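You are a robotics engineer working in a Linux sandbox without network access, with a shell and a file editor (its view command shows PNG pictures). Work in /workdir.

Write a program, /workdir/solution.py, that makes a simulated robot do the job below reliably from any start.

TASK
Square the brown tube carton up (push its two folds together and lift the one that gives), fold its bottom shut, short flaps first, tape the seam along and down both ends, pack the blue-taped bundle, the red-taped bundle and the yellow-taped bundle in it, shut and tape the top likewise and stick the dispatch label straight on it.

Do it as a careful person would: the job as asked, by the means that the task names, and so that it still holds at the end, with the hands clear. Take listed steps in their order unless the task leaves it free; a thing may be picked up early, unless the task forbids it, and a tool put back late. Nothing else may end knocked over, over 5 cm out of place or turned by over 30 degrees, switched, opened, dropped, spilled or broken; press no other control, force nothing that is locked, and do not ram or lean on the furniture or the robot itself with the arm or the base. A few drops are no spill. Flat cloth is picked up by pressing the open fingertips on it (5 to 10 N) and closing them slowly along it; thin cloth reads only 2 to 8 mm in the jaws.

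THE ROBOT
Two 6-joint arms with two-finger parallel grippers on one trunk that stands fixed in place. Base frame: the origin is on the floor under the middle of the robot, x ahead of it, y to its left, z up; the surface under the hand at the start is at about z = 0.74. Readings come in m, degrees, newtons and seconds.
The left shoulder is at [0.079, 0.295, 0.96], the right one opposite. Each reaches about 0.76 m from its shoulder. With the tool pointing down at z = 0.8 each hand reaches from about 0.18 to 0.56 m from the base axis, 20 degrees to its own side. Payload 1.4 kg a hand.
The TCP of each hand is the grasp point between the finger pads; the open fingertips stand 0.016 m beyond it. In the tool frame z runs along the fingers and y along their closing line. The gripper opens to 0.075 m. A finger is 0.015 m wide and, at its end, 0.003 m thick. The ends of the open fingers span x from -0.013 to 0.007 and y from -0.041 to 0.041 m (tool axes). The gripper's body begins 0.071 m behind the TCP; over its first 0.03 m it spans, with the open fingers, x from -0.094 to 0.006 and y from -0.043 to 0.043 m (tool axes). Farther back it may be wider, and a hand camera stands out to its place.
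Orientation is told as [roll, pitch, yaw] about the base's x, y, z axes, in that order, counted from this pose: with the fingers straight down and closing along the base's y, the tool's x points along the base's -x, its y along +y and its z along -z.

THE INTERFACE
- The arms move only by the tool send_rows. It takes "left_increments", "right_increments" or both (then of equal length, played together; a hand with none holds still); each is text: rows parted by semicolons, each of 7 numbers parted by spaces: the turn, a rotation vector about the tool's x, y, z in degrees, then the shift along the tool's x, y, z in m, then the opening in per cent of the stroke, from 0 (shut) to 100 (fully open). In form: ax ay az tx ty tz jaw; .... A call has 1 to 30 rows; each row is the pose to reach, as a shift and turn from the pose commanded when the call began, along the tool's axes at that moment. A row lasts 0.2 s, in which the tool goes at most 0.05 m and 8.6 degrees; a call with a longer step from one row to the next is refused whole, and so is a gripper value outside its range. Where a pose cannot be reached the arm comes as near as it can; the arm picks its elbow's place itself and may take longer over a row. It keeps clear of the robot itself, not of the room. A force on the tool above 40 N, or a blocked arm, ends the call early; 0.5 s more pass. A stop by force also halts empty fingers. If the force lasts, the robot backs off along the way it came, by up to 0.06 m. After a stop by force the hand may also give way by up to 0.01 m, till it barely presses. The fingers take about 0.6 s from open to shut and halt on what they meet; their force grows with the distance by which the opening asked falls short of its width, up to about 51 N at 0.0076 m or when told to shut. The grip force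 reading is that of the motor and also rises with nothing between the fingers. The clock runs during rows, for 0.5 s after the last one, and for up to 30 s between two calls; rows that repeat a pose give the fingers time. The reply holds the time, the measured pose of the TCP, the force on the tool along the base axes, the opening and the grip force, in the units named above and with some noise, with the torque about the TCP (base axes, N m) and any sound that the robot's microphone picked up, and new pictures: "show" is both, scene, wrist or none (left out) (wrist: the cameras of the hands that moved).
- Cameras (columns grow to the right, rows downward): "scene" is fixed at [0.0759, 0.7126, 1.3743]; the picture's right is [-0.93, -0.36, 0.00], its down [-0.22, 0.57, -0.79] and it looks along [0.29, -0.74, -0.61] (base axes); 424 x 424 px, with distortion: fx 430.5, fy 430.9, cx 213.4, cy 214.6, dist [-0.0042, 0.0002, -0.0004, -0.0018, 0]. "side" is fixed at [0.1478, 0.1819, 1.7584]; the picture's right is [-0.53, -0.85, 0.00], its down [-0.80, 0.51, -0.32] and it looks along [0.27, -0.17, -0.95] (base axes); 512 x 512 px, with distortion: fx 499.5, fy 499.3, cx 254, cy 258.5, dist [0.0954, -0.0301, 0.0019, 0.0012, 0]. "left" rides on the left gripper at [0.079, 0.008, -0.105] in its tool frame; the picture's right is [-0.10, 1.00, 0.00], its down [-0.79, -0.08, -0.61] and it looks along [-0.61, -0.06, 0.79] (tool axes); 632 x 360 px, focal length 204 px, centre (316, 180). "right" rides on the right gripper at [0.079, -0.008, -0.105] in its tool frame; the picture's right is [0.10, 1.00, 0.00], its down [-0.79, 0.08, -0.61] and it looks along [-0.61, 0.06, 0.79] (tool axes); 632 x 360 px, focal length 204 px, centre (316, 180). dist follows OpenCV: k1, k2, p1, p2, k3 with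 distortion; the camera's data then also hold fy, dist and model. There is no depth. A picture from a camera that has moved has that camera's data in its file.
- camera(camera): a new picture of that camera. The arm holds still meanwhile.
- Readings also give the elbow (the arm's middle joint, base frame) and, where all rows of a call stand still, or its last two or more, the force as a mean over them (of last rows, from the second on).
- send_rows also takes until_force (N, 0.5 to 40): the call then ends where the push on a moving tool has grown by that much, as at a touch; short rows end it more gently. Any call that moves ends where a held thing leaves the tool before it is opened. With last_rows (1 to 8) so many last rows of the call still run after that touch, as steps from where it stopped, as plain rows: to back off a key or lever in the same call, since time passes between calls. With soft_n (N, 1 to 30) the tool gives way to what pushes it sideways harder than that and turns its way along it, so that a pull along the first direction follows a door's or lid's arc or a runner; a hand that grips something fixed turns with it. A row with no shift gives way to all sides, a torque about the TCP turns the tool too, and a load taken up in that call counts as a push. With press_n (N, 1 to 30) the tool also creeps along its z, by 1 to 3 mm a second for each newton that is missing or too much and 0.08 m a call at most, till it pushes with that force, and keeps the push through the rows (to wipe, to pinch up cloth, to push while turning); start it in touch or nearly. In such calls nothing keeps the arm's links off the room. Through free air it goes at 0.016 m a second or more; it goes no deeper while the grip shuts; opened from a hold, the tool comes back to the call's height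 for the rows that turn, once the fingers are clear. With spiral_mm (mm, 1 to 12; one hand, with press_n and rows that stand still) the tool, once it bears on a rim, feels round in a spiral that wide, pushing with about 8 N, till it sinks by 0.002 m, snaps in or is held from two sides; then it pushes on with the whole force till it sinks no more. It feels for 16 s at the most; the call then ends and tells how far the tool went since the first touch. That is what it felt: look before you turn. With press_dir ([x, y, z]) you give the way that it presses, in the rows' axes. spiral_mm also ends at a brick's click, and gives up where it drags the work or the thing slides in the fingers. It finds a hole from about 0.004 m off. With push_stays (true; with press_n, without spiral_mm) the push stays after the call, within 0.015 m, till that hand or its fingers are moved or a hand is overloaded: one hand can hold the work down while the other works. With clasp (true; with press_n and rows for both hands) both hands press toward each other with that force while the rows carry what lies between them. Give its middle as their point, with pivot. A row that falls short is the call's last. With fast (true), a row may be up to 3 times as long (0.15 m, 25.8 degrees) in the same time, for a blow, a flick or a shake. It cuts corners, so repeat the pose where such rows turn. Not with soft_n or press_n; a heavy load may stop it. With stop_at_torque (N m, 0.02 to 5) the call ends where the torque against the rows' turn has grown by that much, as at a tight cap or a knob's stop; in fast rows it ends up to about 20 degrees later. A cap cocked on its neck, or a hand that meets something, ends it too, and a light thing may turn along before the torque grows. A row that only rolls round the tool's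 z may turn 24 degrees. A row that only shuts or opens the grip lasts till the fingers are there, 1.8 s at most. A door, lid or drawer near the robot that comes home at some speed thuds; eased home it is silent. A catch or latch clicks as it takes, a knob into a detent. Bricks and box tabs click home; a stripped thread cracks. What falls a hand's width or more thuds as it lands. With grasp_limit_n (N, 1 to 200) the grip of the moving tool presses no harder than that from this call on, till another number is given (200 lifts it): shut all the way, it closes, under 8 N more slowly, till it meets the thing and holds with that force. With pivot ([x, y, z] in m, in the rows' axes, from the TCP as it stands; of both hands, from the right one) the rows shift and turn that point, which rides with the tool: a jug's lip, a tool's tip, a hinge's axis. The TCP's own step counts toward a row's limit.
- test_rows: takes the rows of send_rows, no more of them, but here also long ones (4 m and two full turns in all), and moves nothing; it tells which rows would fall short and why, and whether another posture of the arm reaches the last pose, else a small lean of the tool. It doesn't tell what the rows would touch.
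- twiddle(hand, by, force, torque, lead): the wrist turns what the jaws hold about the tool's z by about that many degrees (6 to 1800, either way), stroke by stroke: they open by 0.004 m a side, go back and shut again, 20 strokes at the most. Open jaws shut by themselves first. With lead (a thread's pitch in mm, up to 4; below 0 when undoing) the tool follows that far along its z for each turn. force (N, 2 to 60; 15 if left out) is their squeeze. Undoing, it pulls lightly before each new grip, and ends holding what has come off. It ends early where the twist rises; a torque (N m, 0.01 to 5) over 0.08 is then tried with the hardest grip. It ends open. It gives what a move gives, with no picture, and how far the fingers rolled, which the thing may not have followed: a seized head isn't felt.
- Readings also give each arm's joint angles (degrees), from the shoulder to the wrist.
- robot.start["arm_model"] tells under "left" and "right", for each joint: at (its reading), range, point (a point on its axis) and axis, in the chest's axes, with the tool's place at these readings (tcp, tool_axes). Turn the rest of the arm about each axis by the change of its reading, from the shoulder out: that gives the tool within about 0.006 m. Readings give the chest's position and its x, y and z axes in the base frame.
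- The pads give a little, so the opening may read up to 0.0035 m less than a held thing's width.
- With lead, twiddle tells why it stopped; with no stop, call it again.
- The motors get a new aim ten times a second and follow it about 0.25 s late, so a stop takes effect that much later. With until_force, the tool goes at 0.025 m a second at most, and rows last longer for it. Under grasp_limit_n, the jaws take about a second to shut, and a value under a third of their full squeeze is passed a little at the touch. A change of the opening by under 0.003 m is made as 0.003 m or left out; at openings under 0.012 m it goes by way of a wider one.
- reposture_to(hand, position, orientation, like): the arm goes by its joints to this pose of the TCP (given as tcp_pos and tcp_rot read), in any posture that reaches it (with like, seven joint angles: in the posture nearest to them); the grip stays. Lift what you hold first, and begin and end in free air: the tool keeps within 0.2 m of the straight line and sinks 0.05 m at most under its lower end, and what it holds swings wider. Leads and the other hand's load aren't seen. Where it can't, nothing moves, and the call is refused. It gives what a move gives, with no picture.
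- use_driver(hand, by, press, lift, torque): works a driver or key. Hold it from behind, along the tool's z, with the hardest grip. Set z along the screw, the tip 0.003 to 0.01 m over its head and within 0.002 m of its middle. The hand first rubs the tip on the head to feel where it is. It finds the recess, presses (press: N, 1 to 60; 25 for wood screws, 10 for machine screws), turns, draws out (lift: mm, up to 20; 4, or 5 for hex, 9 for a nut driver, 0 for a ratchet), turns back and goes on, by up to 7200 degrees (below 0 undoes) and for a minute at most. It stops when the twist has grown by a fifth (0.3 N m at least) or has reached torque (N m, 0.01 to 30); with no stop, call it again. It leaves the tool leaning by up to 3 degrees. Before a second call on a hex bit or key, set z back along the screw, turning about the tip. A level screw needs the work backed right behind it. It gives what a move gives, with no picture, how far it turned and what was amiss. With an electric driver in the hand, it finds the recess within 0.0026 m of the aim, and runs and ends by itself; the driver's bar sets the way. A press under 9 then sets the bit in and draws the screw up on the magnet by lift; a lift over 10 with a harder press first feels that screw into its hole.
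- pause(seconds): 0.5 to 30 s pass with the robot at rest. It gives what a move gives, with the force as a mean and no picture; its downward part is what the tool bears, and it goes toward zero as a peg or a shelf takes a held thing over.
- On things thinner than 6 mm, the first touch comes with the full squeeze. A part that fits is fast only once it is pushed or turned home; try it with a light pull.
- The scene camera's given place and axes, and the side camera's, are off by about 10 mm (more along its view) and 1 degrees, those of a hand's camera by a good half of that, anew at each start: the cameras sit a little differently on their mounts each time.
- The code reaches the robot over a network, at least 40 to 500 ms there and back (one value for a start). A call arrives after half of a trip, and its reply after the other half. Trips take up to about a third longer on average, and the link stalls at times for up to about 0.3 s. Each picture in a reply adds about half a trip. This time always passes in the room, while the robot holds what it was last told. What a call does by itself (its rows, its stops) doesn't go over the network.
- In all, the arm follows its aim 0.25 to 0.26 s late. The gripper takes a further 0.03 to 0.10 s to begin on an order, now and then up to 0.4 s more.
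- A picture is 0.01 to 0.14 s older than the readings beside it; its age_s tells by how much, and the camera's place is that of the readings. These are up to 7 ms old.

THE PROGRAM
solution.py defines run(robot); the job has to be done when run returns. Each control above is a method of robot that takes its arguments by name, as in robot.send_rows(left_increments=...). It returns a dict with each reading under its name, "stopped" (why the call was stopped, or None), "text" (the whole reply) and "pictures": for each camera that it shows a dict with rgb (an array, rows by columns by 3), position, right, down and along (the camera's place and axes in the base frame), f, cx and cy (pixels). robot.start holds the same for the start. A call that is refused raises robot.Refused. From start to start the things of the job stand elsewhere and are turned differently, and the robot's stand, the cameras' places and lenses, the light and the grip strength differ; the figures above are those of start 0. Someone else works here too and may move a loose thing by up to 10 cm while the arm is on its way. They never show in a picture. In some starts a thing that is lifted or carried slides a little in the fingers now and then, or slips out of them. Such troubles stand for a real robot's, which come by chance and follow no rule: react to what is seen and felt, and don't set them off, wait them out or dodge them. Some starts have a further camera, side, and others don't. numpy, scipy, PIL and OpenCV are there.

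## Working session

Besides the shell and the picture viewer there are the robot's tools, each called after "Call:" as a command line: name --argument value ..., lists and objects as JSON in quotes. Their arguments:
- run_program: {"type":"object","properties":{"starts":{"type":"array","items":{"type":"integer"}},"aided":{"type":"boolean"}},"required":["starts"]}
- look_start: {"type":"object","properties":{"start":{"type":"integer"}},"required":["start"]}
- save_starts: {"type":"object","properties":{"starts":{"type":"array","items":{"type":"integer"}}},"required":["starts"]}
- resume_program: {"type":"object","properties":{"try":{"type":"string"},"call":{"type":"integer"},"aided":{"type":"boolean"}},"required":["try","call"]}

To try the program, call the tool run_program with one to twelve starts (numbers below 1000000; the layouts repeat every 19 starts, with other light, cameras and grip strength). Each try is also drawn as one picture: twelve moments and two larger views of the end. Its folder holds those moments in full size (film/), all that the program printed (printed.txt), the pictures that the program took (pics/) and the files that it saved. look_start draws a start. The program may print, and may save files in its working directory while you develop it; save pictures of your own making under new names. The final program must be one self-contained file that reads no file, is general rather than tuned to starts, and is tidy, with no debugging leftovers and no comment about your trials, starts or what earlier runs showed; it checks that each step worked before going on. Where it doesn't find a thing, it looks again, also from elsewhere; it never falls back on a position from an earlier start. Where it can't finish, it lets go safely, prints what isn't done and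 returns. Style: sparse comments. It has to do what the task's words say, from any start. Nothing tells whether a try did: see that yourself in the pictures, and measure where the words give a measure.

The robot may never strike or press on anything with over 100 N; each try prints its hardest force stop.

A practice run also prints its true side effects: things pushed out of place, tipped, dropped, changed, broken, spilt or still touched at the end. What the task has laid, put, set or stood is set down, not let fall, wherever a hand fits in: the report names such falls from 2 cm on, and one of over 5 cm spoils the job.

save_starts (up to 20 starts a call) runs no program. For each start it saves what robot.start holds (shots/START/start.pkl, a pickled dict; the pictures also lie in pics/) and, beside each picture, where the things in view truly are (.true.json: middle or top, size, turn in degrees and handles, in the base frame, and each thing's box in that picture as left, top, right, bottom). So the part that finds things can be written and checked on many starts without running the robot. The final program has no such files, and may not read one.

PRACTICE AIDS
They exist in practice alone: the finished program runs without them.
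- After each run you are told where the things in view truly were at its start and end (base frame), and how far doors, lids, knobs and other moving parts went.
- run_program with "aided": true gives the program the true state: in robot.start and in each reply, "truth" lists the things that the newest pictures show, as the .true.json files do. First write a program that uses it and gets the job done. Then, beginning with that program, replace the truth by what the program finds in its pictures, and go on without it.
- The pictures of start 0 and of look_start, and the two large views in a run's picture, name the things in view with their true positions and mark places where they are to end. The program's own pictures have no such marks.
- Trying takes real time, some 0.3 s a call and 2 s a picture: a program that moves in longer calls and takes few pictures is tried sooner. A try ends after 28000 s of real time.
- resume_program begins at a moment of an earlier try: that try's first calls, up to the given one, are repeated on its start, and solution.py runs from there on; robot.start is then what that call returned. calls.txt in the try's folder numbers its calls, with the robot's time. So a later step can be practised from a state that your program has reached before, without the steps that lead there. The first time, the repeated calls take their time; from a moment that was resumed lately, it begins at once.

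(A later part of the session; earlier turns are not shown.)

```bash
cd /workdir && cat src/50_things.py src/70_opening.py
```

```text
# ---------------------------------------------------------------- the things

CARD = 0.0036
LENGTH, WIDTH, DEPTH = 0.24, 0.16, 0.101
HALF = ((LENGTH + CARD) / 2, (WIDTH + CARD) / 2)
SPAN = (WIDTH / 2, LENGTH / 2) * 2
FLAP, SLOT = 0.08, 0.004

# The carton's x points to the robot's left or toward the robot, so the flaps are the left, near, right and far one.
SIDES = ("left", "near", "right", "far")
OPEN, CREASED, TRAPPED, FOLDED, SHUT = (0, 0, 0, 0), (50, 0, 50, 0), (85, 0, 85, 35), (85, 42, 85, 42), (90, 90, 90, 90)
FLAP_STAGES = (OPEN, (0, 0, 50, 0), CREASED, TRAPPED, FOLDED, SHUT)


class Carton:
    """Stands at a spot, its lower end open or sealed. The frame is in the middle of the upper mouth, x along the seam.

    Sides count round from +x, so 0 and 2 are the short ones."""

    def __init__(self, at, corner=90.0, flaps=OPEN, sealed=False):
        self.at, self.corner, self.flaps, self.sealed = at, corner, tuple(flaps), sealed
        self.height = DEPTH + 0.001 + (CARD if sealed else FLAP)
        self.frame = self.mouth()

    def mouth(self):
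        return self.at.along(z=self.height)

    def but(self, **changes):
        return type(self)(**{"at": self.at, "corner": self.corner, "flaps": self.flaps, "sealed": self.sealed, **changes})

    def wall(self, k):
        """The middle of a wall's upper edge: x outward, y along the edge."""
        slant = vec(cos(self.corner), sin(self.corner), 0)
        middle, facing = (vec(LENGTH / 2, 0, 0), self.corner - 90) if k % 2 == 0 else (WIDTH / 2 * slant, 90)
        return self.frame @ (Pose(R=rz(180 * (k // 2))) @ Pose(middle, rz(facing)).along(CARD / 2))

    def flap(self, k, angle):
        """A flap's axes: x out of its outer face, z from its hinge to its edge."""
        return self.wall(k).along(z=-CARD * (k % 2 == 0)).turned(ry(-np.asarray(angle)))

    def shapes(self):
        solids = []
        for k, half in enumerate(SPAN):
            lower = self.wall(k).along(z=-DEPTH + CARD * (k % 2 == 0)).turned(rx(180) @ ry(-90 * self.sealed))
            solids.append(slab(self.wall(k), (-CARD / 2, -half, -DEPTH), (CARD / 2, half, 0)))
            solids += [slab(pose, (-CARD / 2, SLOT - half, 0), (CARD / 2, half - SLOT, FLAP)) for pose in (self.flap(k, self.flaps[k]), lower)]
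        return [("card", solids)]

    def walls(self):
        return [Box(self.wall(k), (-CARD / 2, -half, -self.height), (CARD / 2, half, 0)) for k, half in enumerate(SPAN)]

    def leaf(self, k, angle=None):
        flap = self.flap(k, self.flaps[k] if angle is None else angle)
        return Box(flap, (-CARD / 2, SLOT - SPAN[k], 0), (CARD / 2, SPAN[k] - SLOT, FLAP))

    def boxes(self):
        return self.walls() + [self.leaf(k) for k in range(4)]

    def bulk(self, above=0.0):
        return Box(self.frame, (-HALF[0] - CARD / 2, -HALF[1] - CARD / 2, -self.height), (HALF[0] + CARD / 2, HALF[1] + CARD / 2, above))


class Lying(Carton):
    """On a long wall, with the spot under the middle of it: x toward the fold that rises, y away from the mouth."""

    def mouth(self):
        return self.at @ Pose(vec(WIDTH / 2 * cos(self.corner), -DEPTH / 2, CARD + WIDTH / 2 * sin(self.corner)), rx(90))


def row(colour, z, xs, ys, weight=1.0):
    return [(colour, x, y, z, weight) for x in np.atleast_1d(xs) for y in np.atleast_1d(ys)]


def ring(colour, z, x, y, radius, count):
    return [(colour, x + radius * cos(a), y + radius * sin(a), z, 1.0) for a in np.arange(count) * 360 / count]


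FLAT = SimpleNamespace(
    name="carton", yaws=np.arange(-165, -14, 3), least=0.45,
    probes=row("card", 0.008, np.linspace(-0.105, 0.265, 7), (-0.112, 0, 0.112)) + row("card", 0.008, (-0.105, 0.265), (-0.055, 0.055))
    + row("card", 0.008, np.linspace(-0.1, 0.26, 6), (-0.15, 0.15), -1) + row("card", 0.008, (-0.14, 0.3), (-0.1, -0.03, 0.03, 0.1), -1),
    shapes=lambda at: Lying(at, 2).shapes(),
    boxes=lambda at: [Box(at, (-0.124, -0.131, 0), (0.284, 0.131, 0.013))])

BAND, BUNDLE_HALF = 0.062, vec(0.11, 0.019, 0.0175)


def bundle(colour):
    return SimpleNamespace(
        name=colour + " bundle", colour=colour, in_shade="navy" if colour == "blue" else colour, yaws=np.arange(-90, 90, 5), least=0.45, share=0.25,
        hand="left", jaw=80, squeeze=40, leeway=0.006, widths=(0.029, 0.047), weight=4.0,
        balls=np.array([(x, 0, BUNDLE_HALF[2], 0.02) for x in np.linspace(-0.095, 0.095, 7)]),
        probes=row(colour, 0.025, (-BAND - 0.005, -BAND + 0.005, BAND - 0.005, BAND + 0.005), (-0.006, 0.006))
        + row(colour, 0.025, (-0.1, -0.02, 0.02, 0.1), 0, -1),
        shapes=lambda at: [(colour, [drum(at @ Pose((x, 0, 0.017), ry(90)), 0.019, -0.012, 0.012, 12) for x in (-BAND, BAND)])],
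        boxes=lambda at: [Box(at.along(z=BUNDLE_HALF[2]), -BUNDLE_HALF, BUNDLE_HALF)])


BUNDLES = [bundle(colour) for colour in ("blue", "red", "yellow")]

# The tape gun lies on its side, its nose toward +x.
ROLL, ROLLER, GUN_MIDDLE = vec(0.034, 0.01, 0), vec(0.142, -0.05, 0), 0.029
GUN = SimpleNamespace(
    name="tape gun", yaws=np.arange(-180, 180, 5), least=0.34, share=0.42,
    hand="right", jaw=70, squeeze=200, leeway=0.009, widths=(0.017, 0.026), weight=4.9,
    balls=np.array([(x, -0.017, GUN_MIDDLE, 0.02) for x in (-0.138, -0.105)] + [(0.1, -0.025, GUN_MIDDLE, 0.031), (0.14, -0.043, GUN_MIDDLE, 0.028)]
                   + [(0.028 + 0.03 * cos(a), 0.007 + 0.03 * sin(a), GUN_MIDDLE, 0.03) for a in range(0, 360, 72)]),
    probes=ring("orange", 0.053, *ROLL[:2], 0.045, 8) + ring("navy", 0.053, *ROLL[:2], 0.024, 4)
    + row("navy", 0.035, np.linspace(-0.14, -0.05, 6), -0.017) + row("navy", 0.035, (-0.12, -0.07), (-0.055, 0.02), -1),
    shapes=lambda at: [("orange", [drum(at.along(*ROLL), 0.053, 0.004, 0.052)]),
                       ("navy", [drum(at.along(*ROLL), 0.036, 0.051, 0.052)]),
                       ("navy", [slab(at, (-0.1535, -0.027, 0.014), (-0.028, -0.007, 0.044))])],
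    boxes=lambda at: [Box(at, (-0.155, -0.03, 0), (-0.03, -0.004, 0.048)), Box(at, (-0.035, -0.055, 0), (0.09, 0.064, 0.058)),
                      Box(at, (0.09, -0.063, 0), (0.157, -0.01, 0.056))])

# The label lies on its feeder and overhangs it toward -x.
LABEL_HALF, LABEL_HEIGHT = (0.057, 0.038), 0.0752
LABEL = SimpleNamespace(
    name="label", yaws=np.arange(-60, 91, 5), least=0.35, share=0.55,
    probes=row("white", LABEL_HEIGHT, (-0.048, -0.015, 0.015, 0.048), (-0.03, 0.03))
    + row("white", LABEL_HEIGHT, (-0.04, 0, 0.04), (-0.05, 0.05), -1) + row("white", LABEL_HEIGHT, (-0.07, 0.07), (-0.02, 0.02), -1),
    shapes=lambda at: [("white", [slab(at, (-LABEL_HALF[0], -LABEL_HALF[1], LABEL_HEIGHT), (*LABEL_HALF, LABEL_HEIGHT + 0.0001))])],
    boxes=lambda at: [Box(at, (-0.036, -0.06, 0), (0.086, 0.06, 0.076)), Box(at, (-0.057, -0.038, 0.072), (0, 0.038, 0.078))])

# The leaflet leans back toward +x from the middle of its foot.
LEANING = 27.0


def leaflet(colour):
    return SimpleNamespace(
        name="leaflet", yaws=np.arange(-30, 76, 3), least=0.3,
        probes=[probe for z in (0.02, 0.12, 0.24) for x in [z * sin(LEANING) / cos(LEANING)] for probe in
                row(colour, z, x, np.linspace(-0.195, 0.195, 7)) + row(colour, z, x, (-0.235, 0.235), -1)]
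        + row(colour, 0.02, -0.035, np.linspace(-0.195, 0.195, 7), -1),
        shapes=lambda at: [(colour, [slab(at.turned(ry(LEANING)), (0, -0.21, 0), (0.0001, 0.21, 0.297))])],
        boxes=lambda at: [Box(at.turned(ry(LEANING)), (0, -0.21, -0.05), (0.25, 0.21, 0.297))])


LEAFLET, SHADED_LEAFLET = leaflet("white"), leaflet("dull white")


# ---------------------------------------------------------------- clearing the table

WORK_PLACE = vec(0.38, -0.08, TABLE)


class Clearing(Planner):
    @plan(facing=EITHER, lean=(-10, 0, 55, 12))
    def taking(self, at, bundle, carton, c):
        grip = with_point(TIP, vec(0, 0, 0.011), aim(90 * (1 - sign(c.facing)), c.lean))
        path = (at @ grip).moved(z=column(0.07, 0))
        ease = self.ease(self.stance("left", path, bundle.jaw), without=[bundle.name], avoid=carton.boxes())
        return SimpleNamespace(ease=ease + 6, grip=grip, ready={"left": (path.listed()[0], bundle.jaw)})

    def parking(self, at, bundle, grip):
        """How well a place suits a bundle: for the hand, among the other things, and for being away from the work."""
        box, upright = bundle.boxes(at)[0], with_point(TIP, vec(0, 0, 0.011), aim(90 * (1 - sign(grip.R[1, 1]))))
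        hands = [self.ease(self.stance("left", (at @ g).moved(z=column(0.07, 0)), bundle.jaw), without=[bundle.name]) for g in (grip, upright)]
        points = box.points((7, 2, 1))
        remote = np.minimum(norm(points - WORK_PLACE) - 0.53, FLAT.boxes(self.carton.at)[0].distance(points) - 0.16).min(-1)
        return 2 * least(*hands), 2 * least(self.room(box, [bundle.name]) - 30, self.support(box) - 15), 400 * np.minimum(remote, 0)

    def parking_place(self, bundle, grip):
        """A better place for a bundle, or None."""
        c = search(lambda c: self.parking(spot(c.x, c.y, c.yaw), bundle, grip), 12, 2,
                   x=(0.2, 0.42, 0.6, 2), y=(0.1, 0.7, 0.75, 2), yaw=(-180, 0, 180, 0))
        goal = spot(c.x, c.y, c.yaw)
        (hand, _, remote), (*fits, better) = self.parking(self.at[bundle.name], bundle, grip), self.parking(goal, bundle, grip)
        return goal if min(fits) > 0 and (better > remote + 10 or hand < 20) else None

    def park(self, bundle):
        motion = self.best(self.taking, self.at[bundle.name], bundle, self.carton)
        goal = self.parking_place(bundle, motion.grip)
        if goal:
            self.lift(bundle, self.taking, bundle, self.carton, facing=motion.c.facing)
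            self.lay(bundle, goal)

    def clear_table(self):
        self.place(Lying(self.at["carton"], 2))
        waiting = sorted(BUNDLES, key=lambda bundle: norm(self.at[bundle.name].p - self.carton.at.p))

        def park_next():
            self.park(waiting[-1])
            waiting.pop()

        self.persist(lambda: not waiting, park_next, 8)


# ---------------------------------------------------------------- squaring the carton up

FOLD, HINGE, FLAP_EDGE, FORK = vec(-0.123, 0, 0.002), vec(0.12, 0, 0.003), 0.1305, 60


def toward(at, x=0.0, y=0.0, z=0.0):
    return act(at.R, vec(x, y, z))


def on_wall(at, angle, radius, out=0.0, along=0.0):
    """A place on the rising wall of the lying carton."""
    return at @ (HINGE + vec(radius * cos(angle) + out * sin(angle), along, radius * sin(angle) - out * cos(angle)))


def pinch(flap, along, radius, facing, lean):
    return with_point(TIP, flap @ vec(0, along, radius), flap.R @ aim(90 * facing, lean))


class Opening(Clearing):
    cracked, pin_height, right_error, packed = False, 0.0055, 0.0, ()

    @plan(left_along=(-0.04, 0, 0.04, 1), left_yaw=(-150, -45, 60, 1), left_lean=(0, 15, 45),
          right_along=(-0.04, 0, 0.04, 1), right_yaw=(-60, 45, 150, 1), right_lean=(0, 15, 45))
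    def sliding(self, carton, goal, c):
        lying = isinstance(carton, Lying)
        places = ((-0.085, 0.008), (0.105, 0.011)) if lying else ((0.09, carton.height + 0.002), (-0.09, carton.height + 0.002))
        turns = aim(c.left_yaw - carton.at.yaw, c.left_lean), aim(c.right_yaw - carton.at.yaw, c.right_lean)
        tips = {hand: carton.at.blend(goal, column(0, 0.25, 0.5, 0.75, 1)) @ with_point(TIP, vec(x, along, z), R)
                for hand, (x, z), along, R in zip(HANDS, places, (c.left_along, c.right_along), turns)}
        on_way, clear = carton.at.blend(goal, column(0.25, 0.5, 0.75, 1)), 0.04 + lying * WIDTH * sin(carton.corner)
        ease = least(self.ease(*[self.stance(hand, tips[hand].moved(z=column(clear, 0, 0, 0, 0))) for hand in HANDS]),
                     15 * lying + self.room(FLAT.boxes(on_way)[0] if lying else carton.but(at=on_way).bulk()),
                     15 + self.support(Box(goal, (-0.12, -0.07, 0), (0.12, 0.07, 0))))
        return SimpleNamespace(ease=ease, tips=tips, clear=clear, ready={hand: (tips[hand].listed()[0].moved(z=clear), 0) for hand in HANDS})

    def slide(self, goal):
        """Both hands press on the flat or shut carton and draw it along."""
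        m, before = self.prepare(self.sliding, goal), self.carton
        down, pull = (9.0, 4.0) if self.packed else (4.0, 2.2 if isinstance(before, Lying) else 1.4)
        ends = {hand: m.tips[hand].listed() for hand in HANDS}
        self.move(0.05, **{hand: [ends[hand][0].moved(z=0.005), pushing(hand, ends[hand][0], -down * UP)] for hand in HANDS})
        self.move(0.05, 15, **{hand: pushing(hand, m.tips[hand], pull * unit(ends[hand][-1].p - ends[hand][0].p) - down * UP) for hand in HANDS})
        self.move(0.06, **{hand: [ends[hand][-1], ends[hand][-1].moved(z=m.clear + 0.01)] for hand in HANDS})
        self.place(before.but(at=goal))
        self.review(HANDS, before, *self.guesses())
        self.cracked &= self.carton.corner > 6

    @plan(end=EITHER, pin_at=(-0.07, 0.005, 0.01), pin_turn=(-36, 0, 36, 3), pin_tilt=(7, 9, 10), camera=EITHER, swing=(-42, 0, 42, 7), lean=(36, 44, 54))
    def cracking(self, carton, c):
        at, end, camera = carton.at, sign(c.end), sign(c.camera)
        R = at.R @ rx(-end * c.pin_tilt) @ aim(90 * end + c.pin_turn)
        pin = with_point(vec(0.007, 0, 0.016), at @ vec(c.pin_at, end * FLAP_EDGE, 0), R)
        out = toward(at, y=end)
        finger = TIP - vec(0, camera * 0.2 * STROKE, 0)
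        R = at.R @ aim(180 + c.swing, c.lean, 90 * camera)
        angles = column(1, 3, 6, 10, 15, 20, 25, 30)
        lift = with_point(finger, on_wall(at, angles, 0.148, along=end * 0.103) - 0.002 * UP, R)
        inward = np.minimum(angles, 4)
        force = toward(at, -inward * cos(angles) - 2 * sin(angles), 0, 2 * cos(angles) - inward * sin(angles))
        beside = with_point(finger, on_wall(at, column(10, 5, 0, 0, 15, 30), column(0.18, 0.18, 0.18, 0.14, 0.14, 0.14), along=end * 0.103), R)
        risen = carton.but(corner=30)
        left = self.stance("left", Pose(pin.p + out * column(0.015, 0.015, 0.015, -0.012, -0.012, -0.012)[..., None], pin.R))
        ease = least(self.ease(left, self.stance("right", beside, 40)), self.ease(left, touch=risen.boxes()) + 8,
                     self.room(Box(at, (-0.124, -0.131, 0), (0.284, 0.131, 0.1))), 15 + self.support(Box(at, (-0.12, -0.07, 0), (0.12, 0.07, 0))))
        start = with_point(finger, at @ vec(0.295, end * 0.103, 0.001), R)
        return SimpleNamespace(ease=ease, pin=pin, out=out, lift=lift, force=force, finger=finger, start=start,
                               ready={"left": (Pose(pin.p + 0.012 * out + 0.035 * UP, pin.R), 0), "right": (start.moved(z=0.03), 40)})

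    def crack(self):
        """The left fingertip pins the rim of the lower flap, which stands out a little, while the right lifts the fold."""
        m = self.prepare(self.cracking)
        outside = Pose(m.pin.p + 0.01 * m.out, m.pin.R)
        higher = self.feel_table(left=outside, right=m.start)
        level, near = outside.moved(z=higher["left"] + self.pin_height), vec(0.004, 0.004, 0.0012)
        self.exact(near, left=level, right=m.start.moved(z=higher["right"] + 0.0035))
        for inward in (0.007, 0.013, 0.019):
            self.exact(near, left=Pose(level.p - inward * m.out, level.R))
        pinned = Pose(self.tool("left").p - 0.003 * UP, m.pin.R)
        pushed = m.out * min(0.0, (pinned.p - m.pin.p) @ m.out + 0.004)
        self.move(0.04, left=pushing("left", pinned.moved(z=-0.002), -3 * UP - 0.3 * m.out))
        rim = self.tool("left").p[2] - outside.p[2] - higher["left"]
        self.pin_height += -0.0015 if rim > 0.005 else 0.0008
        if rim > 0.005:
            self.move(0.05, left=[pinned, m.ready["left"][0]])
            raise Trouble("the fingertip has missed the flap's rim")
        self.move(0.05, left=pushing("left", pinned, -11 * UP - 0.5 * m.out))
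        for inward in (0.012, 0.024):
            self.exact(near, right=m.start.moved(*pushed + toward(self.carton.at, -inward, 0, higher["right"] + 0.0025)))
        self.move(0.03, right=pushing("right", m.lift.moved(*pushed + higher["right"] * UP), m.force, m.finger))
        top = self.tool("right")
        self.move(0.05, right=top)
        self.move(0.05, left=[pinned, Pose(pinned.p + 0.015 * m.out + 0.012 * UP, pinned.R), m.ready["left"][0].moved(z=0.03)])
        at = self.carton.at.moved(*pushed)
        self.move(0.05, right=[top.moved(*toward(at, 0.03, 0, -0.035)), m.start.moved(z=0.012), m.start.moved(z=0.05)])
        self.place(self.carton.but(at=at, corner=6))
        self.cracked, self.right_error = True, higher["right"]
        self.review(HANDS)

    @plan(left_tilt=(-25, 0, 25), left_camera=EITHER, right_tilt=(-25, 0, 25), right_camera=EITHER, lean=(25, 30, 35))
    def squaring(self, carton, c):
        at, camera = carton.at, sign(c.right_camera)

        def left(angle, out=0.0):
            R = at.R @ rx(c.left_tilt) @ aim(0, np.interp(angle, (50, 100), (31, 58)), 90 * sign(c.left_camera))
            return with_point(TIP, at @ (FOLD - vec(out, 0, 0)), R)

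        R, finger = at.R @ rx(c.right_tilt) @ aim(180, c.lean, 90 * camera), TIP - vec(0, camera * FORK * STROKE / 200, 0)

        def right(angle, out=0.0):
            deep = np.interp(angle, (60, 110), (0.013, 0.022))
            slope = np.maximum(angle, 90 - c.lean)
            fold = on_wall(at, angle, WIDTH, CARD / 2) + (0.002 + self.right_error) * UP
            return with_point(finger, fold + toward(at, out - deep * cos(slope), 0, -deep * sin(slope)), R)

        angles, outs = column(5, 30, 60, 90, 115), column(0.02, 0, 0, 0, 0)
        backing = self.stance("left", left(angles, outs))
        ease = least(self.ease(backing, self.stance("right", right(angles, outs), FORK)), backing.gap(TRUNK[0]) - 15,
                     self.ease(self.stance("left", left(115).along(z=-0.08))), self.ease(self.stance("right", right(135), FORK)),
                     self.room(Box(at, (-0.124, -0.131, 0), (0.28, 0.131, 0.1))), self.room(Box(at, (-0.24, -0.131, 0.05), (0.2, 0.131, 0.167))))
        angle = np.maximum(carton.corner, 5)
        return SimpleNamespace(ease=ease, left=left, right=right, finger=finger,
                               ready={"left": (left(angle, 0.018).moved(z=0.03), 0), "right": (right(angle, 0.025).moved(z=0.03), FORK)})

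    def square(self):
        """The hands push the two folds together while the right one, forked over its fold, rises; bent well past square, the tube stays so."""
        m = self.prepare(self.squaring)
        at, first = self.carton.at, max(self.carton.corner, 5)
        self.exact(0.002, left=m.left(first, 0.006).moved(z=0.006), right=m.right(first, 0.018))
        self.move(0.05, left=pushing("left", m.left(first, 0.006), -6 * UP))
        at = at.along(-0.006)
        m = self.squaring(self.carton.but(at=at), m.c)
        angles = column(first, first, *np.arange(first, 90, 5), 90, 95, 100, 105, 110, 115, 118)
        push = np.interp(angles, (15, 30, 45, 60, 80, 90, 118), (12, 9.5, 7.5, 5, 3, 2.5, 1))
        push[:2] *= column(0.25, 0.65)
        right = m.right(angles)
        line = unit(at @ FOLD - right @ m.finger) * push[..., None] + UP * np.interp(angles, (80, 100, 118), (0.5, 0, -3))[..., None]
        backing = -line * vec(0.8, 0.8, 0) - UP * np.interp(angles, (30, 80), (6, 2))[..., None]
        lefts, rights = pushing("left", m.left(angles), backing).listed(), pushing("right", right, line, m.finger).listed()
        half, self.cracked = max(3, int((angles < 48).sum())), False
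        try:
            self.move(0.04, left=lefts[:half], right=rights[:half])
            between = (self.tool("right") @ m.finger - self.tool("left") @ TIP) - (right.listed()[half - 1] @ m.finger - at @ FOLD)
            if between @ toward(at, 1) > 0.025:
                raise Trouble("the tube has stayed flat")
            self.move(0.04, left=lefts[half:], right=rights[half:])
        except Trouble:
            self.settle(*HANDS)
            reached = angles[norm(right.p - self.tool("right").p).argmin()]
            self.move(0.05, right=[m.right(np.linspace(reached, first, 6), 0.008), m.right(first, 0.04), m.right(first, 0.04).moved(z=0.03)])
            raise
        self.move(0.04, right=pushing("right", m.right(118), -4 * UP))
        self.move(0.1, left=m.left(115).along(z=-0.08))
        self.place(self.carton.but(at=at, corner=122))
        self.rest("left")
        angles, down = column(122, 126, 130, 135, 135, 135, 125, 115, 105, 95), column(4, 4, 4, 4, 5, 5, 2.5, 2, 1.5, 0)
        self.move(0.05, right=[pushing("right", m.right(angles), toward(at, 0, 0, -down)), m.right(95, 0.03).moved(z=0.05)])
        self.place(self.carton.but(corner=88))
        self.review(HANDS, *self.guesses())

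    def open_up(self):
        x, y, yaw = *self.carton.at.p[:2], self.carton.at.yaw
        begun = self.carton.corner > 15 or self.cracked

        def uses(carton):
            return [(self.squaring, carton)] + ([] if begun else [(self.cracking, carton), (self.grasping, carton.but(corner=88), "right")])

        if self.well_placed(uses, -6 if begun else 12, self.sliding, self.slide, x=(0.25, x, 0.6), y=(-0.25, y, 0.35), yaw=(yaw - 50, yaw, yaw + 50)):
            self.square() if begun else self.crack()

    def square_up(self):
        self.persist(lambda: self.carton.corner > 68, self.open_up, 10)

    # ------------------------------------------------------------ standing it up

    def upper_pinch(self, carton, bend, c):
        return pinch(carton.flap(1, -bend), c.along, FLAP - 0.035, sign(c.facing), c.lean)

    @plan(facing=EITHER, lean=(-20, 25, 70, 2), along=(-0.06, 0, 0.06, 2), bend=(5, 15, 25), slant=(-1.5, 0, 1.5, 2))
    def grasping(self, carton, hand, c):
        first = self.upper_pinch(carton, c.bend, c)

        def astride(out):
            return with_point(TIP, carton.flap(1, 2) @ vec(0, c.along + c.slant * out, FLAP - 0.035 + out), first.R)

        arm = self.stance(hand, astride(column(0.05, 0)), 60)
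        ease = least(self.ease(arm, touch=[carton.leaf(1, 2)]), 8 + self.ease(arm, avoid=[carton.leaf(k) for k in (0, 2, 3)]))
        return SimpleNamespace(ease=ease, first=first, astride=astride)

    @plan(**grasping.ranges, last=(70, 85, 90))
    def standing(self, carton, hand, goal, c):
        goal = goal.turned(rz(180.0 * (np.abs(wrap(goal.yaw - carton.at.yaw - 30)) > 90)))
        grasp = self.grasping(carton, hand, c)
        grip, half = carton.frame.inv() @ self.upper_pinch(carton, 0, c), CARD + WIDTH / 2 * sin(carton.corner)
        foot, end = (carton.frame @ Pose((0, -half, -carton.height), rx(-90))), goal.along(y=-half)

        def tilted(foot, tilt):
            return foot @ Pose(R=rx(90 - tilt)) @ Pose((0, half, carton.height))

        share = column(*np.linspace(0, 1, 7))
        frames = tilted(foot.blend(end, share).moved(z=0.03), c.bend + share * (c.last - 5 - c.bend))
        tilts = c.last - 10 + column(0, 0.5, 1) * (100 - c.last)
        hinge = carton.frame.inv() @ carton.flap(1, 0)
        landing = tilted(end, tilts) @ hinge.turned(ry(-(tilts - np.minimum(tilts, c.last)))) @ (hinge.inv() @ grip)
        final = tilted(end, 90) @ hinge.turned(ry(c.last - 90)) @ (hinge.inv() @ grip)
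        bulk = Box(frames, (-0.13, -half, -carton.height), (0.13, half, FLAP))
        ease = least(grasp.ease, self.ease(self.stance(hand, frames @ grip)), self.ease(self.stance(hand, landing)), self.room(bulk),
                     25 + self.support(Carton(goal).bulk()), self.ease(self.stance(hand, final.along(z=-0.05), 50)))
        return SimpleNamespace(ease=ease, grasp=grasp, carry=frames @ grip, landing=landing, final=final, ready={hand: (grasp.astride(0.05), 60)})

    def stand(self, hand, goal):
        """Pinches the upper flap, swings the carton upright just clear of the table, and sets it down."""
        m = self.prepare(self.standing, hand, goal)
        lying = self.carton
        self.move(0.05, **{hand: [m.grasp.astride(0.05), m.grasp.astride(0)]})
        self.move(0.05, jaw={hand: 0}, **{hand: [m.grasp.first] * 3})
        if not 0.001 < self.width(hand) < 0.006:
            self.grip(hand, 60)
            raise Trouble("the flap is not in the fingers")
        upright = Carton(goal, min(lying.corner, 90), OPEN, lying.sealed)
        try:
            self.move(0.08, 25, **{hand: pushing(hand, m.carry, UP)})
            self.move(0.05, **{hand: m.landing})
            self.grip(hand, 50)
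            self.move(0.06, **{hand: m.final.along(z=-0.05)})
        except Trouble:
            self.withdraw()
        self.place(upright)
        self.review([hand], lying)
```

```bash
cd /workdir && grep -n "def topple" -B32 -A62 src/80_closing.py src/90_packing.py | cut -d- -f3- | cut -c1-190 | head -150
```

```text
# ---------------------------------------------------------------- turning the carton over

class Turning(Taping):
    @plan(swing=(-20, 10, 50), left_lean=(50, 65, 78), camera=EITHER, right_lean=(40, 55, 68))
    def toppling(self, carton, c):
        foot = carton.wall(3).along(CARD / 2, 0, -carton.height)

        def left(angle, height, out=0.0):
            return with_point(TIP, foot.turned(ry(angle)) @ vec(out, 0, height), foot.R @ aim(180 + c.swing, c.left_lean, 90 * sign(c.camera)))

        def right(angle, out=0.0):
            return with_point(TIP, foot.turned(ry(angle)) @ vec(-0.167 - out, 0, 0.155), foot.R @ ry(0.3 * angle) @ aim(0, c.right_lean))

        lying = Lying(carton.at.turned(rz(180)).along(y=0.2), 90, OPEN, True)
        lefts = left(column(0, 20, 45, 80, 82), column(0.045, 0.045, 0.15, 0.155, 0.24), column(0.03, 0, 0, 0, 0))
        ease = least(self.ease(self.stance("left", lefts), self.stance("right", right(column(0, 20, 45, 45, 45), column(0.03, 0, 0, 0, 0)), 90)),
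                     self.room(Box(foot, (-0.17, -0.125, 0), (0.185, 0.125, 0.17))), self.room(Box(foot, (-0.1, -0.125, 0.1), (0.12, 0.125, 0.25))),
                     self.support(Box(foot, (0, -0.11, 0), (0.185, 0.11, 0))) + 5)
        return SimpleNamespace(ease=ease, left=left, right=right, lying=lying, ready={"left": (left(0, 0.045, 0.03), 0), "right": (right(0, 0.03), 90)})

src/90_packing.py:23:    def topple(self):
        """The right hand tips the carton over; the left first stops its foot, then catches it and lets it down."""
        m, upright = self.prepare(self.toppling), self.carton
        first = vec(0, 5, 10, 15, 20)
        self.move(0.05, left=m.left(0, 0.045, 0.003), right=m.right(0, 0.004))
        self.move(0.05, left=m.left(first, 0.045), right=m.right(first))
        self.move(0.12, left=[m.left(20, 0.045, 0.02), m.left(45, 0.15)])
        self.move(0.05, right=m.right(vec(25, 30, 35, 40, 45)))
        self.move(0.06, left=[m.left(vec(55, 65), 0.15), m.left(vec(72, 80), 0.155), m.left(82, 0.24)])
        self.place(m.lying)
        self.review(HANDS, upright)

    def lay_down(self):
        def uses(carton):
            return [(self.toppling, carton), (self.grasping, Lying(carton.at.turned(rz(180)).along(y=0.2), 90, OPEN, True), "right")]

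        if self.well_placed(uses, 10, self.sliding, self.slide, x=(0.3, 0.43, 0.6), y=(-0.32, -0.13, 0.1), yaw=(140, 178, 215)):
            self.topple()

    def turn_over(self):
        self.persist(lambda: isinstance(self.carton, Lying), self.lay_down)


# ---------------------------------------------------------------- packing

# The hand's way in: its place along the carton, its height over the table, and its shares of the lean and of the way to a slot.
WAY_IN = np.array([(-0.015, 0.265, 1, 0), (-0.015, 0.225, 1, 0), (0.004, 0.215, 0.75, 0), (0.002, 0.185, 0, 0), (0, 0.13, 0, 0),
                   (0, 0.09, 0, 0.46), (0, 0.055, 0, 1), (0, 0.036, 0, 1)])
TABLE_SPOTS = dict(x=(0.28, 0.39, 0.58), y=(-0.3, 0.0, 0.25), yaw=(65, 95, 140))


class Packing(Turning):
    @plan(lean=(10, 20, 24), near_tilt=(3, 10, 17, 1), far_tilt=(-26, -18, -12, 1), middle_tilt=(-14, -2, 6, 1))
    def packing(self, carton, c):
        slots = (0.041, c.near_tilt), (-0.047, c.far_tilt), (-0.003, c.middle_tilt)

        def put(slot, along, height, leant, aside):
            across, tilt = slots[slot]
            return carton.at @ Pose(vec(along, aside * across, height), rx(aside * tilt) @ aim(180, leant * c.lean))

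        above = self.stance("left", put(0, *WAY_IN[[0, 2, 3]].T[..., None]))
        inside = [self.stance("left", put(slot, *WAY_IN[6:].T[..., None])) for slot in range(3)]
        ease = least(*map(self.ease, [above, *inside]), *[15 + arm.gap(carton.leaf(k), FINGERS) for arm in inside for k in range(4)])
        return SimpleNamespace(ease=ease, put=put, ready={"left": (put(0, *WAY_IN[0]), 0)})

    def put_in(self, bundle, slot):
        at = self.at[bundle.name]
        if self.best(self.taking, at, bundle, self.carton, lean=(0, 0, 0)).ease < 5:
            stays = self.stands_well(lambda carton: [(self.taking, at, bundle, carton)], 3, **TABLE_SPOTS)
            self.park(bundle)
            if not stays:
                return
        self.lift(bundle, self.taking, bundle, self.carton, lean=(0, 0, 0))
        m, meant = self.prepare(self.packing), self.grips[bundle.name]
        self.check_grip(bundle)
        way = (m.put(slot, *WAY_IN.T) @ meant.inv() @ self.grips[bundle.name]).listed()
        self.move(0.06, left=way[:-1])
        self.set_down(bundle, way[-1], 62)
        self.at[bundle.name] = spot(*way[-1].p[:2], self.carton.at.yaw)
        self.move(0.1, left=[way[-1].along(z=-0.04), m.put(slot, 0, vec(0.14, 0.2, 0.245), vec(0, 0.25, 0.75), 0)])

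    def lies_inside(self, bundle):
        return self.carton.bulk().distance(self.at[bundle.name].p[None] + 0.03 * UP) < -0.01
```

```bash
cd /workdir && sed -n 385,470p runs/153_start124/calls.txt | awk '{printf "%s %s %s; ", $1,$2,$4}'; echo; ls runs/153_start124/pics/*.png | tail -110 | xargs -n1 basename | tr '\n' ' '; cat mont.py; cat go.py
```

```text
385 687.2 send_rows; 386 689.1 send_rows; 387 692.2 send_rows; 388 699.8 send_rows; 389 706.5 send_rows; 390 710.4 send_rows; 391 711.6 send_rows; 392 712.7 send_rows; 393 713.6 send_rows; 394 714.5 reposture_to; 395 715.4 reposture_to; 396 717.5 send_rows; 397 718.6 send_rows; 398 719.9 send_rows; 399 720.7 send_rows; 400 722.2 send_rows; 401 722.4 camera; 402 722.6 camera; 403 722.9 camera; 404 725.2 send_rows; 405 725.4 camera; 406 729.7 send_rows; 407 729.9 camera; 408 730.1 camera; 409 730.4 camera; 410 743.8 send_rows; 411 744.9 send_rows; 412 748.8 send_rows; 413 749.0 camera; 414 749.2 camera; 415 749.5 camera; 416 749.8 camera; 417 752.3 send_rows; 418 759.0 send_rows; 419 761.3 send_rows; 420 761.4 camera; 421 761.7 camera; 422 762.0 camera; 423 762.2 camera; 424 765.2 send_rows; 425 765.4 camera; 426 768.4 send_rows; 427 768.5 camera; 428 768.8 camera; 429 769.1 camera; 430 790.4 send_rows; 431 790.6 camera; 432 792.4 send_rows; 433 792.6 camera; 434 792.8 camera; 435 793.1 camera; 436 812.2 send_rows; 437 812.3 camera; 438 813.7 send_rows; 439 813.9 camera; 440 814.2 camera; 441 814.5 camera; 442 832.3 reposture_to; 443 833.2 reposture_to; 444 836.1 send_rows; 445 836.3 camera; 446 838.5 send_rows; 447 838.7 camera; 448 839.0 camera; 449 839.2 camera; 450 854.0 send_rows; 451 854.1 camera; 452 856.0 send_rows; 453 856.4 camera; 454 856.7 camera; 455 857.0 camera; 456 870.7 send_rows; 457 870.9 camera; 458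 872.5 send_rows; 459 872.6 camera; 460 872.9 camera; 461 873.2 camera; 462 897.7 send_rows; 463 900.6 send_rows; 464 900.8 camera; 465 901.1 camera; 466 901.3 camera; 467 901.6 camera; 468 903.9 send_rows; 469 909.0 send_rows; 470 910.7 send_rows; 
349_side.png 351_right.png 352_scene.png 353_side.png 358_right.png 363_right.png 364_left.png 365_scene.png 366_side.png 367_right.png 392_left.png 393_scene.png 394_side.png 431_right.png 432_scene.png 433_side.png 435_left.png 437_right.png 438_scene.png 439_side.png 443_left.png 444_right.png 445_scene.png 446_side.png 450_left.png 451_right.png 452_scene.png 453_side.png 455_left.png 457_right.png 458_scene.png 459_side.png 461_left.png 463_right.png 464_scene.png 465_side.png 467_left.png 469_right.png 470_scene.png 471_side.png 475_left.png 477_right.png 478_scene.png 479_side.png 481_left.png 483_right.png 484_scene.png 485_side.png 487_left.png 489_right.png 490_scene.png 491_side.png 494_left.png 495_right.png 496_scene.png 497_side.png 504_left.png 506_right.png 507_scene.png 508_side.png 510_left.png 512_right.png 513_scene.png 514_side.png 516_left.png 518_right.png 519_scene.png 520_side.png 524_left.png 526_right.png 527_scene.png 528_side.png 530_left.png 532_right.png 533_scene.png 534_side.png 536_left.png 538_right.png 539_scene.png 540_side.png 544_left.png 546_right.png 547_scene.png 548_side.png 550_left.png 552_right.png 553_scene.png 554_side.png 556_left.png 558_right.png 559_scene.png 560_side.png 564_left.png 566_right.png 567_scene.png 568_side.png 570_left.png 572_right.png 573_scene.png 574_side.png 576_left.png 578_right.png 579_scene.png 580_side.png 586_right.png 587_scene.png 588_side.png 598_right.png 599_scene.png 600_side.png import sys, cv2, numpy as np
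def mont(files, out, cols=3, scale=1.0, crop=None, label=True):
    ims=[]
    for f in files:
        im=cv2.imread(f) if isinstance(f,str) else f
        if crop: im=im[crop[1]:crop[3],crop[0]:crop[2]]
        im=cv2.resize(im,None,fx=scale,fy=scale,interpolation=cv2.INTER_CUBIC if scale>1 else cv2.INTER_AREA)
        if label and isinstance(f,str):
            t='/'.join(f.split('/')[-3:]).replace('pics/','').replace('.png','')
            cv2.putText(im,t,(3,14),0,0.45,(0,0,0),3);cv2.putText(im,t,(3,14),0,0.45,(0,255,255),1)
        ims.append(im)
    h=max(i.shape[0] for i in ims);w=max(i.shape[1] for i in ims)
    rows=(len(ims)+cols-1)//cols
    o=np.zeros((rows*h,cols*w,3),np.uint8)
    for k,i in enumerate(ims): o[k//cols*h:k//cols*h+i.shape[0],k%cols*w:k%cols*w+i.shape[1]]=i
    cv2.imwrite(out,o)
if __name__=='__main__':
    mont(sys.argv[4:],sys.argv[1],int(sys.argv[2]),float(sys.argv[3]))
"""go.py 'stage;stage' [TRY CALL] ['stage;stage' TRY CALL ...]: builds a dev solution.py"""
import os,sys,glob,base64,zlib,re,py_compile
ALL='survey;clear_table;square_up;stand_up;close;turn_over;job.stand_up(job.packing);pack;close;stick;finish'
def stages(s):
    s=s.replace('ALL',ALL)
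    for k in range(12,0,-1): s=s.replace('FROM%d'%k,';'.join(ALL.split(';')[k:]))
    return s.split(';')
src=''.join(open(f).read() for f in sorted(glob.glob('src/*.py'))); job=re.findall(r'^class (\w+)',src,re.M)[-1]
a=sys.argv[1:]; cases=[]
if len(a)==1: cases=[(0.0,stages(a[0]),0,'')]
for s,run,call in zip(a[::3],a[1::3],a[2::3]):
    t=[float(l.split()[1]) for l in open('runs/%s/calls.txt'%run) if l.split()[0]==call][0]
    cases.append((t,stages(s),int(call),base64.b64encode(zlib.compress(open(glob.glob('runs/%s/**/ck_%s.pkl'%(run,call),recursive=True)[0],'rb').read())).decode()))
open('solution.py','w').write(src+open('dev/dev.py').read()+open('dev/runner.py').read()+(open(os.environ['EXP']).read() if 'EXP' in os.environ else '')+'VERBOSE=%s\nCHUNK=%s\nSHOW=%r\n'%(os.environ.get('V',1),os.environ.get('CHUNK',0),os.environ.get('SHOW',''))+'JOB=%s\nCASES=%r\n'%(job,cases))
py_compile.compile('solution.py',doraise=True)
```

```bash
cd /workdir && P=runs/153_start124/pics; python3 mont.py v/a.png 4 0.72 $P/443_left.png $P/444_right.png $P/445_scene.png $P/446_side.png $P/450_left.png $P/451_right.png $P/452_scene.png $P/453_side.png $P/455_left.png $P/457_right.png $P/458_scene.png $P/459_side.png $P/494_left.png $P/495_right.png $P/496_scene.png $P/497_side.png $P/504_left.png $P/506_right.png $P/507_scene.png $P/508_side.png
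```

```text
(no output)
```

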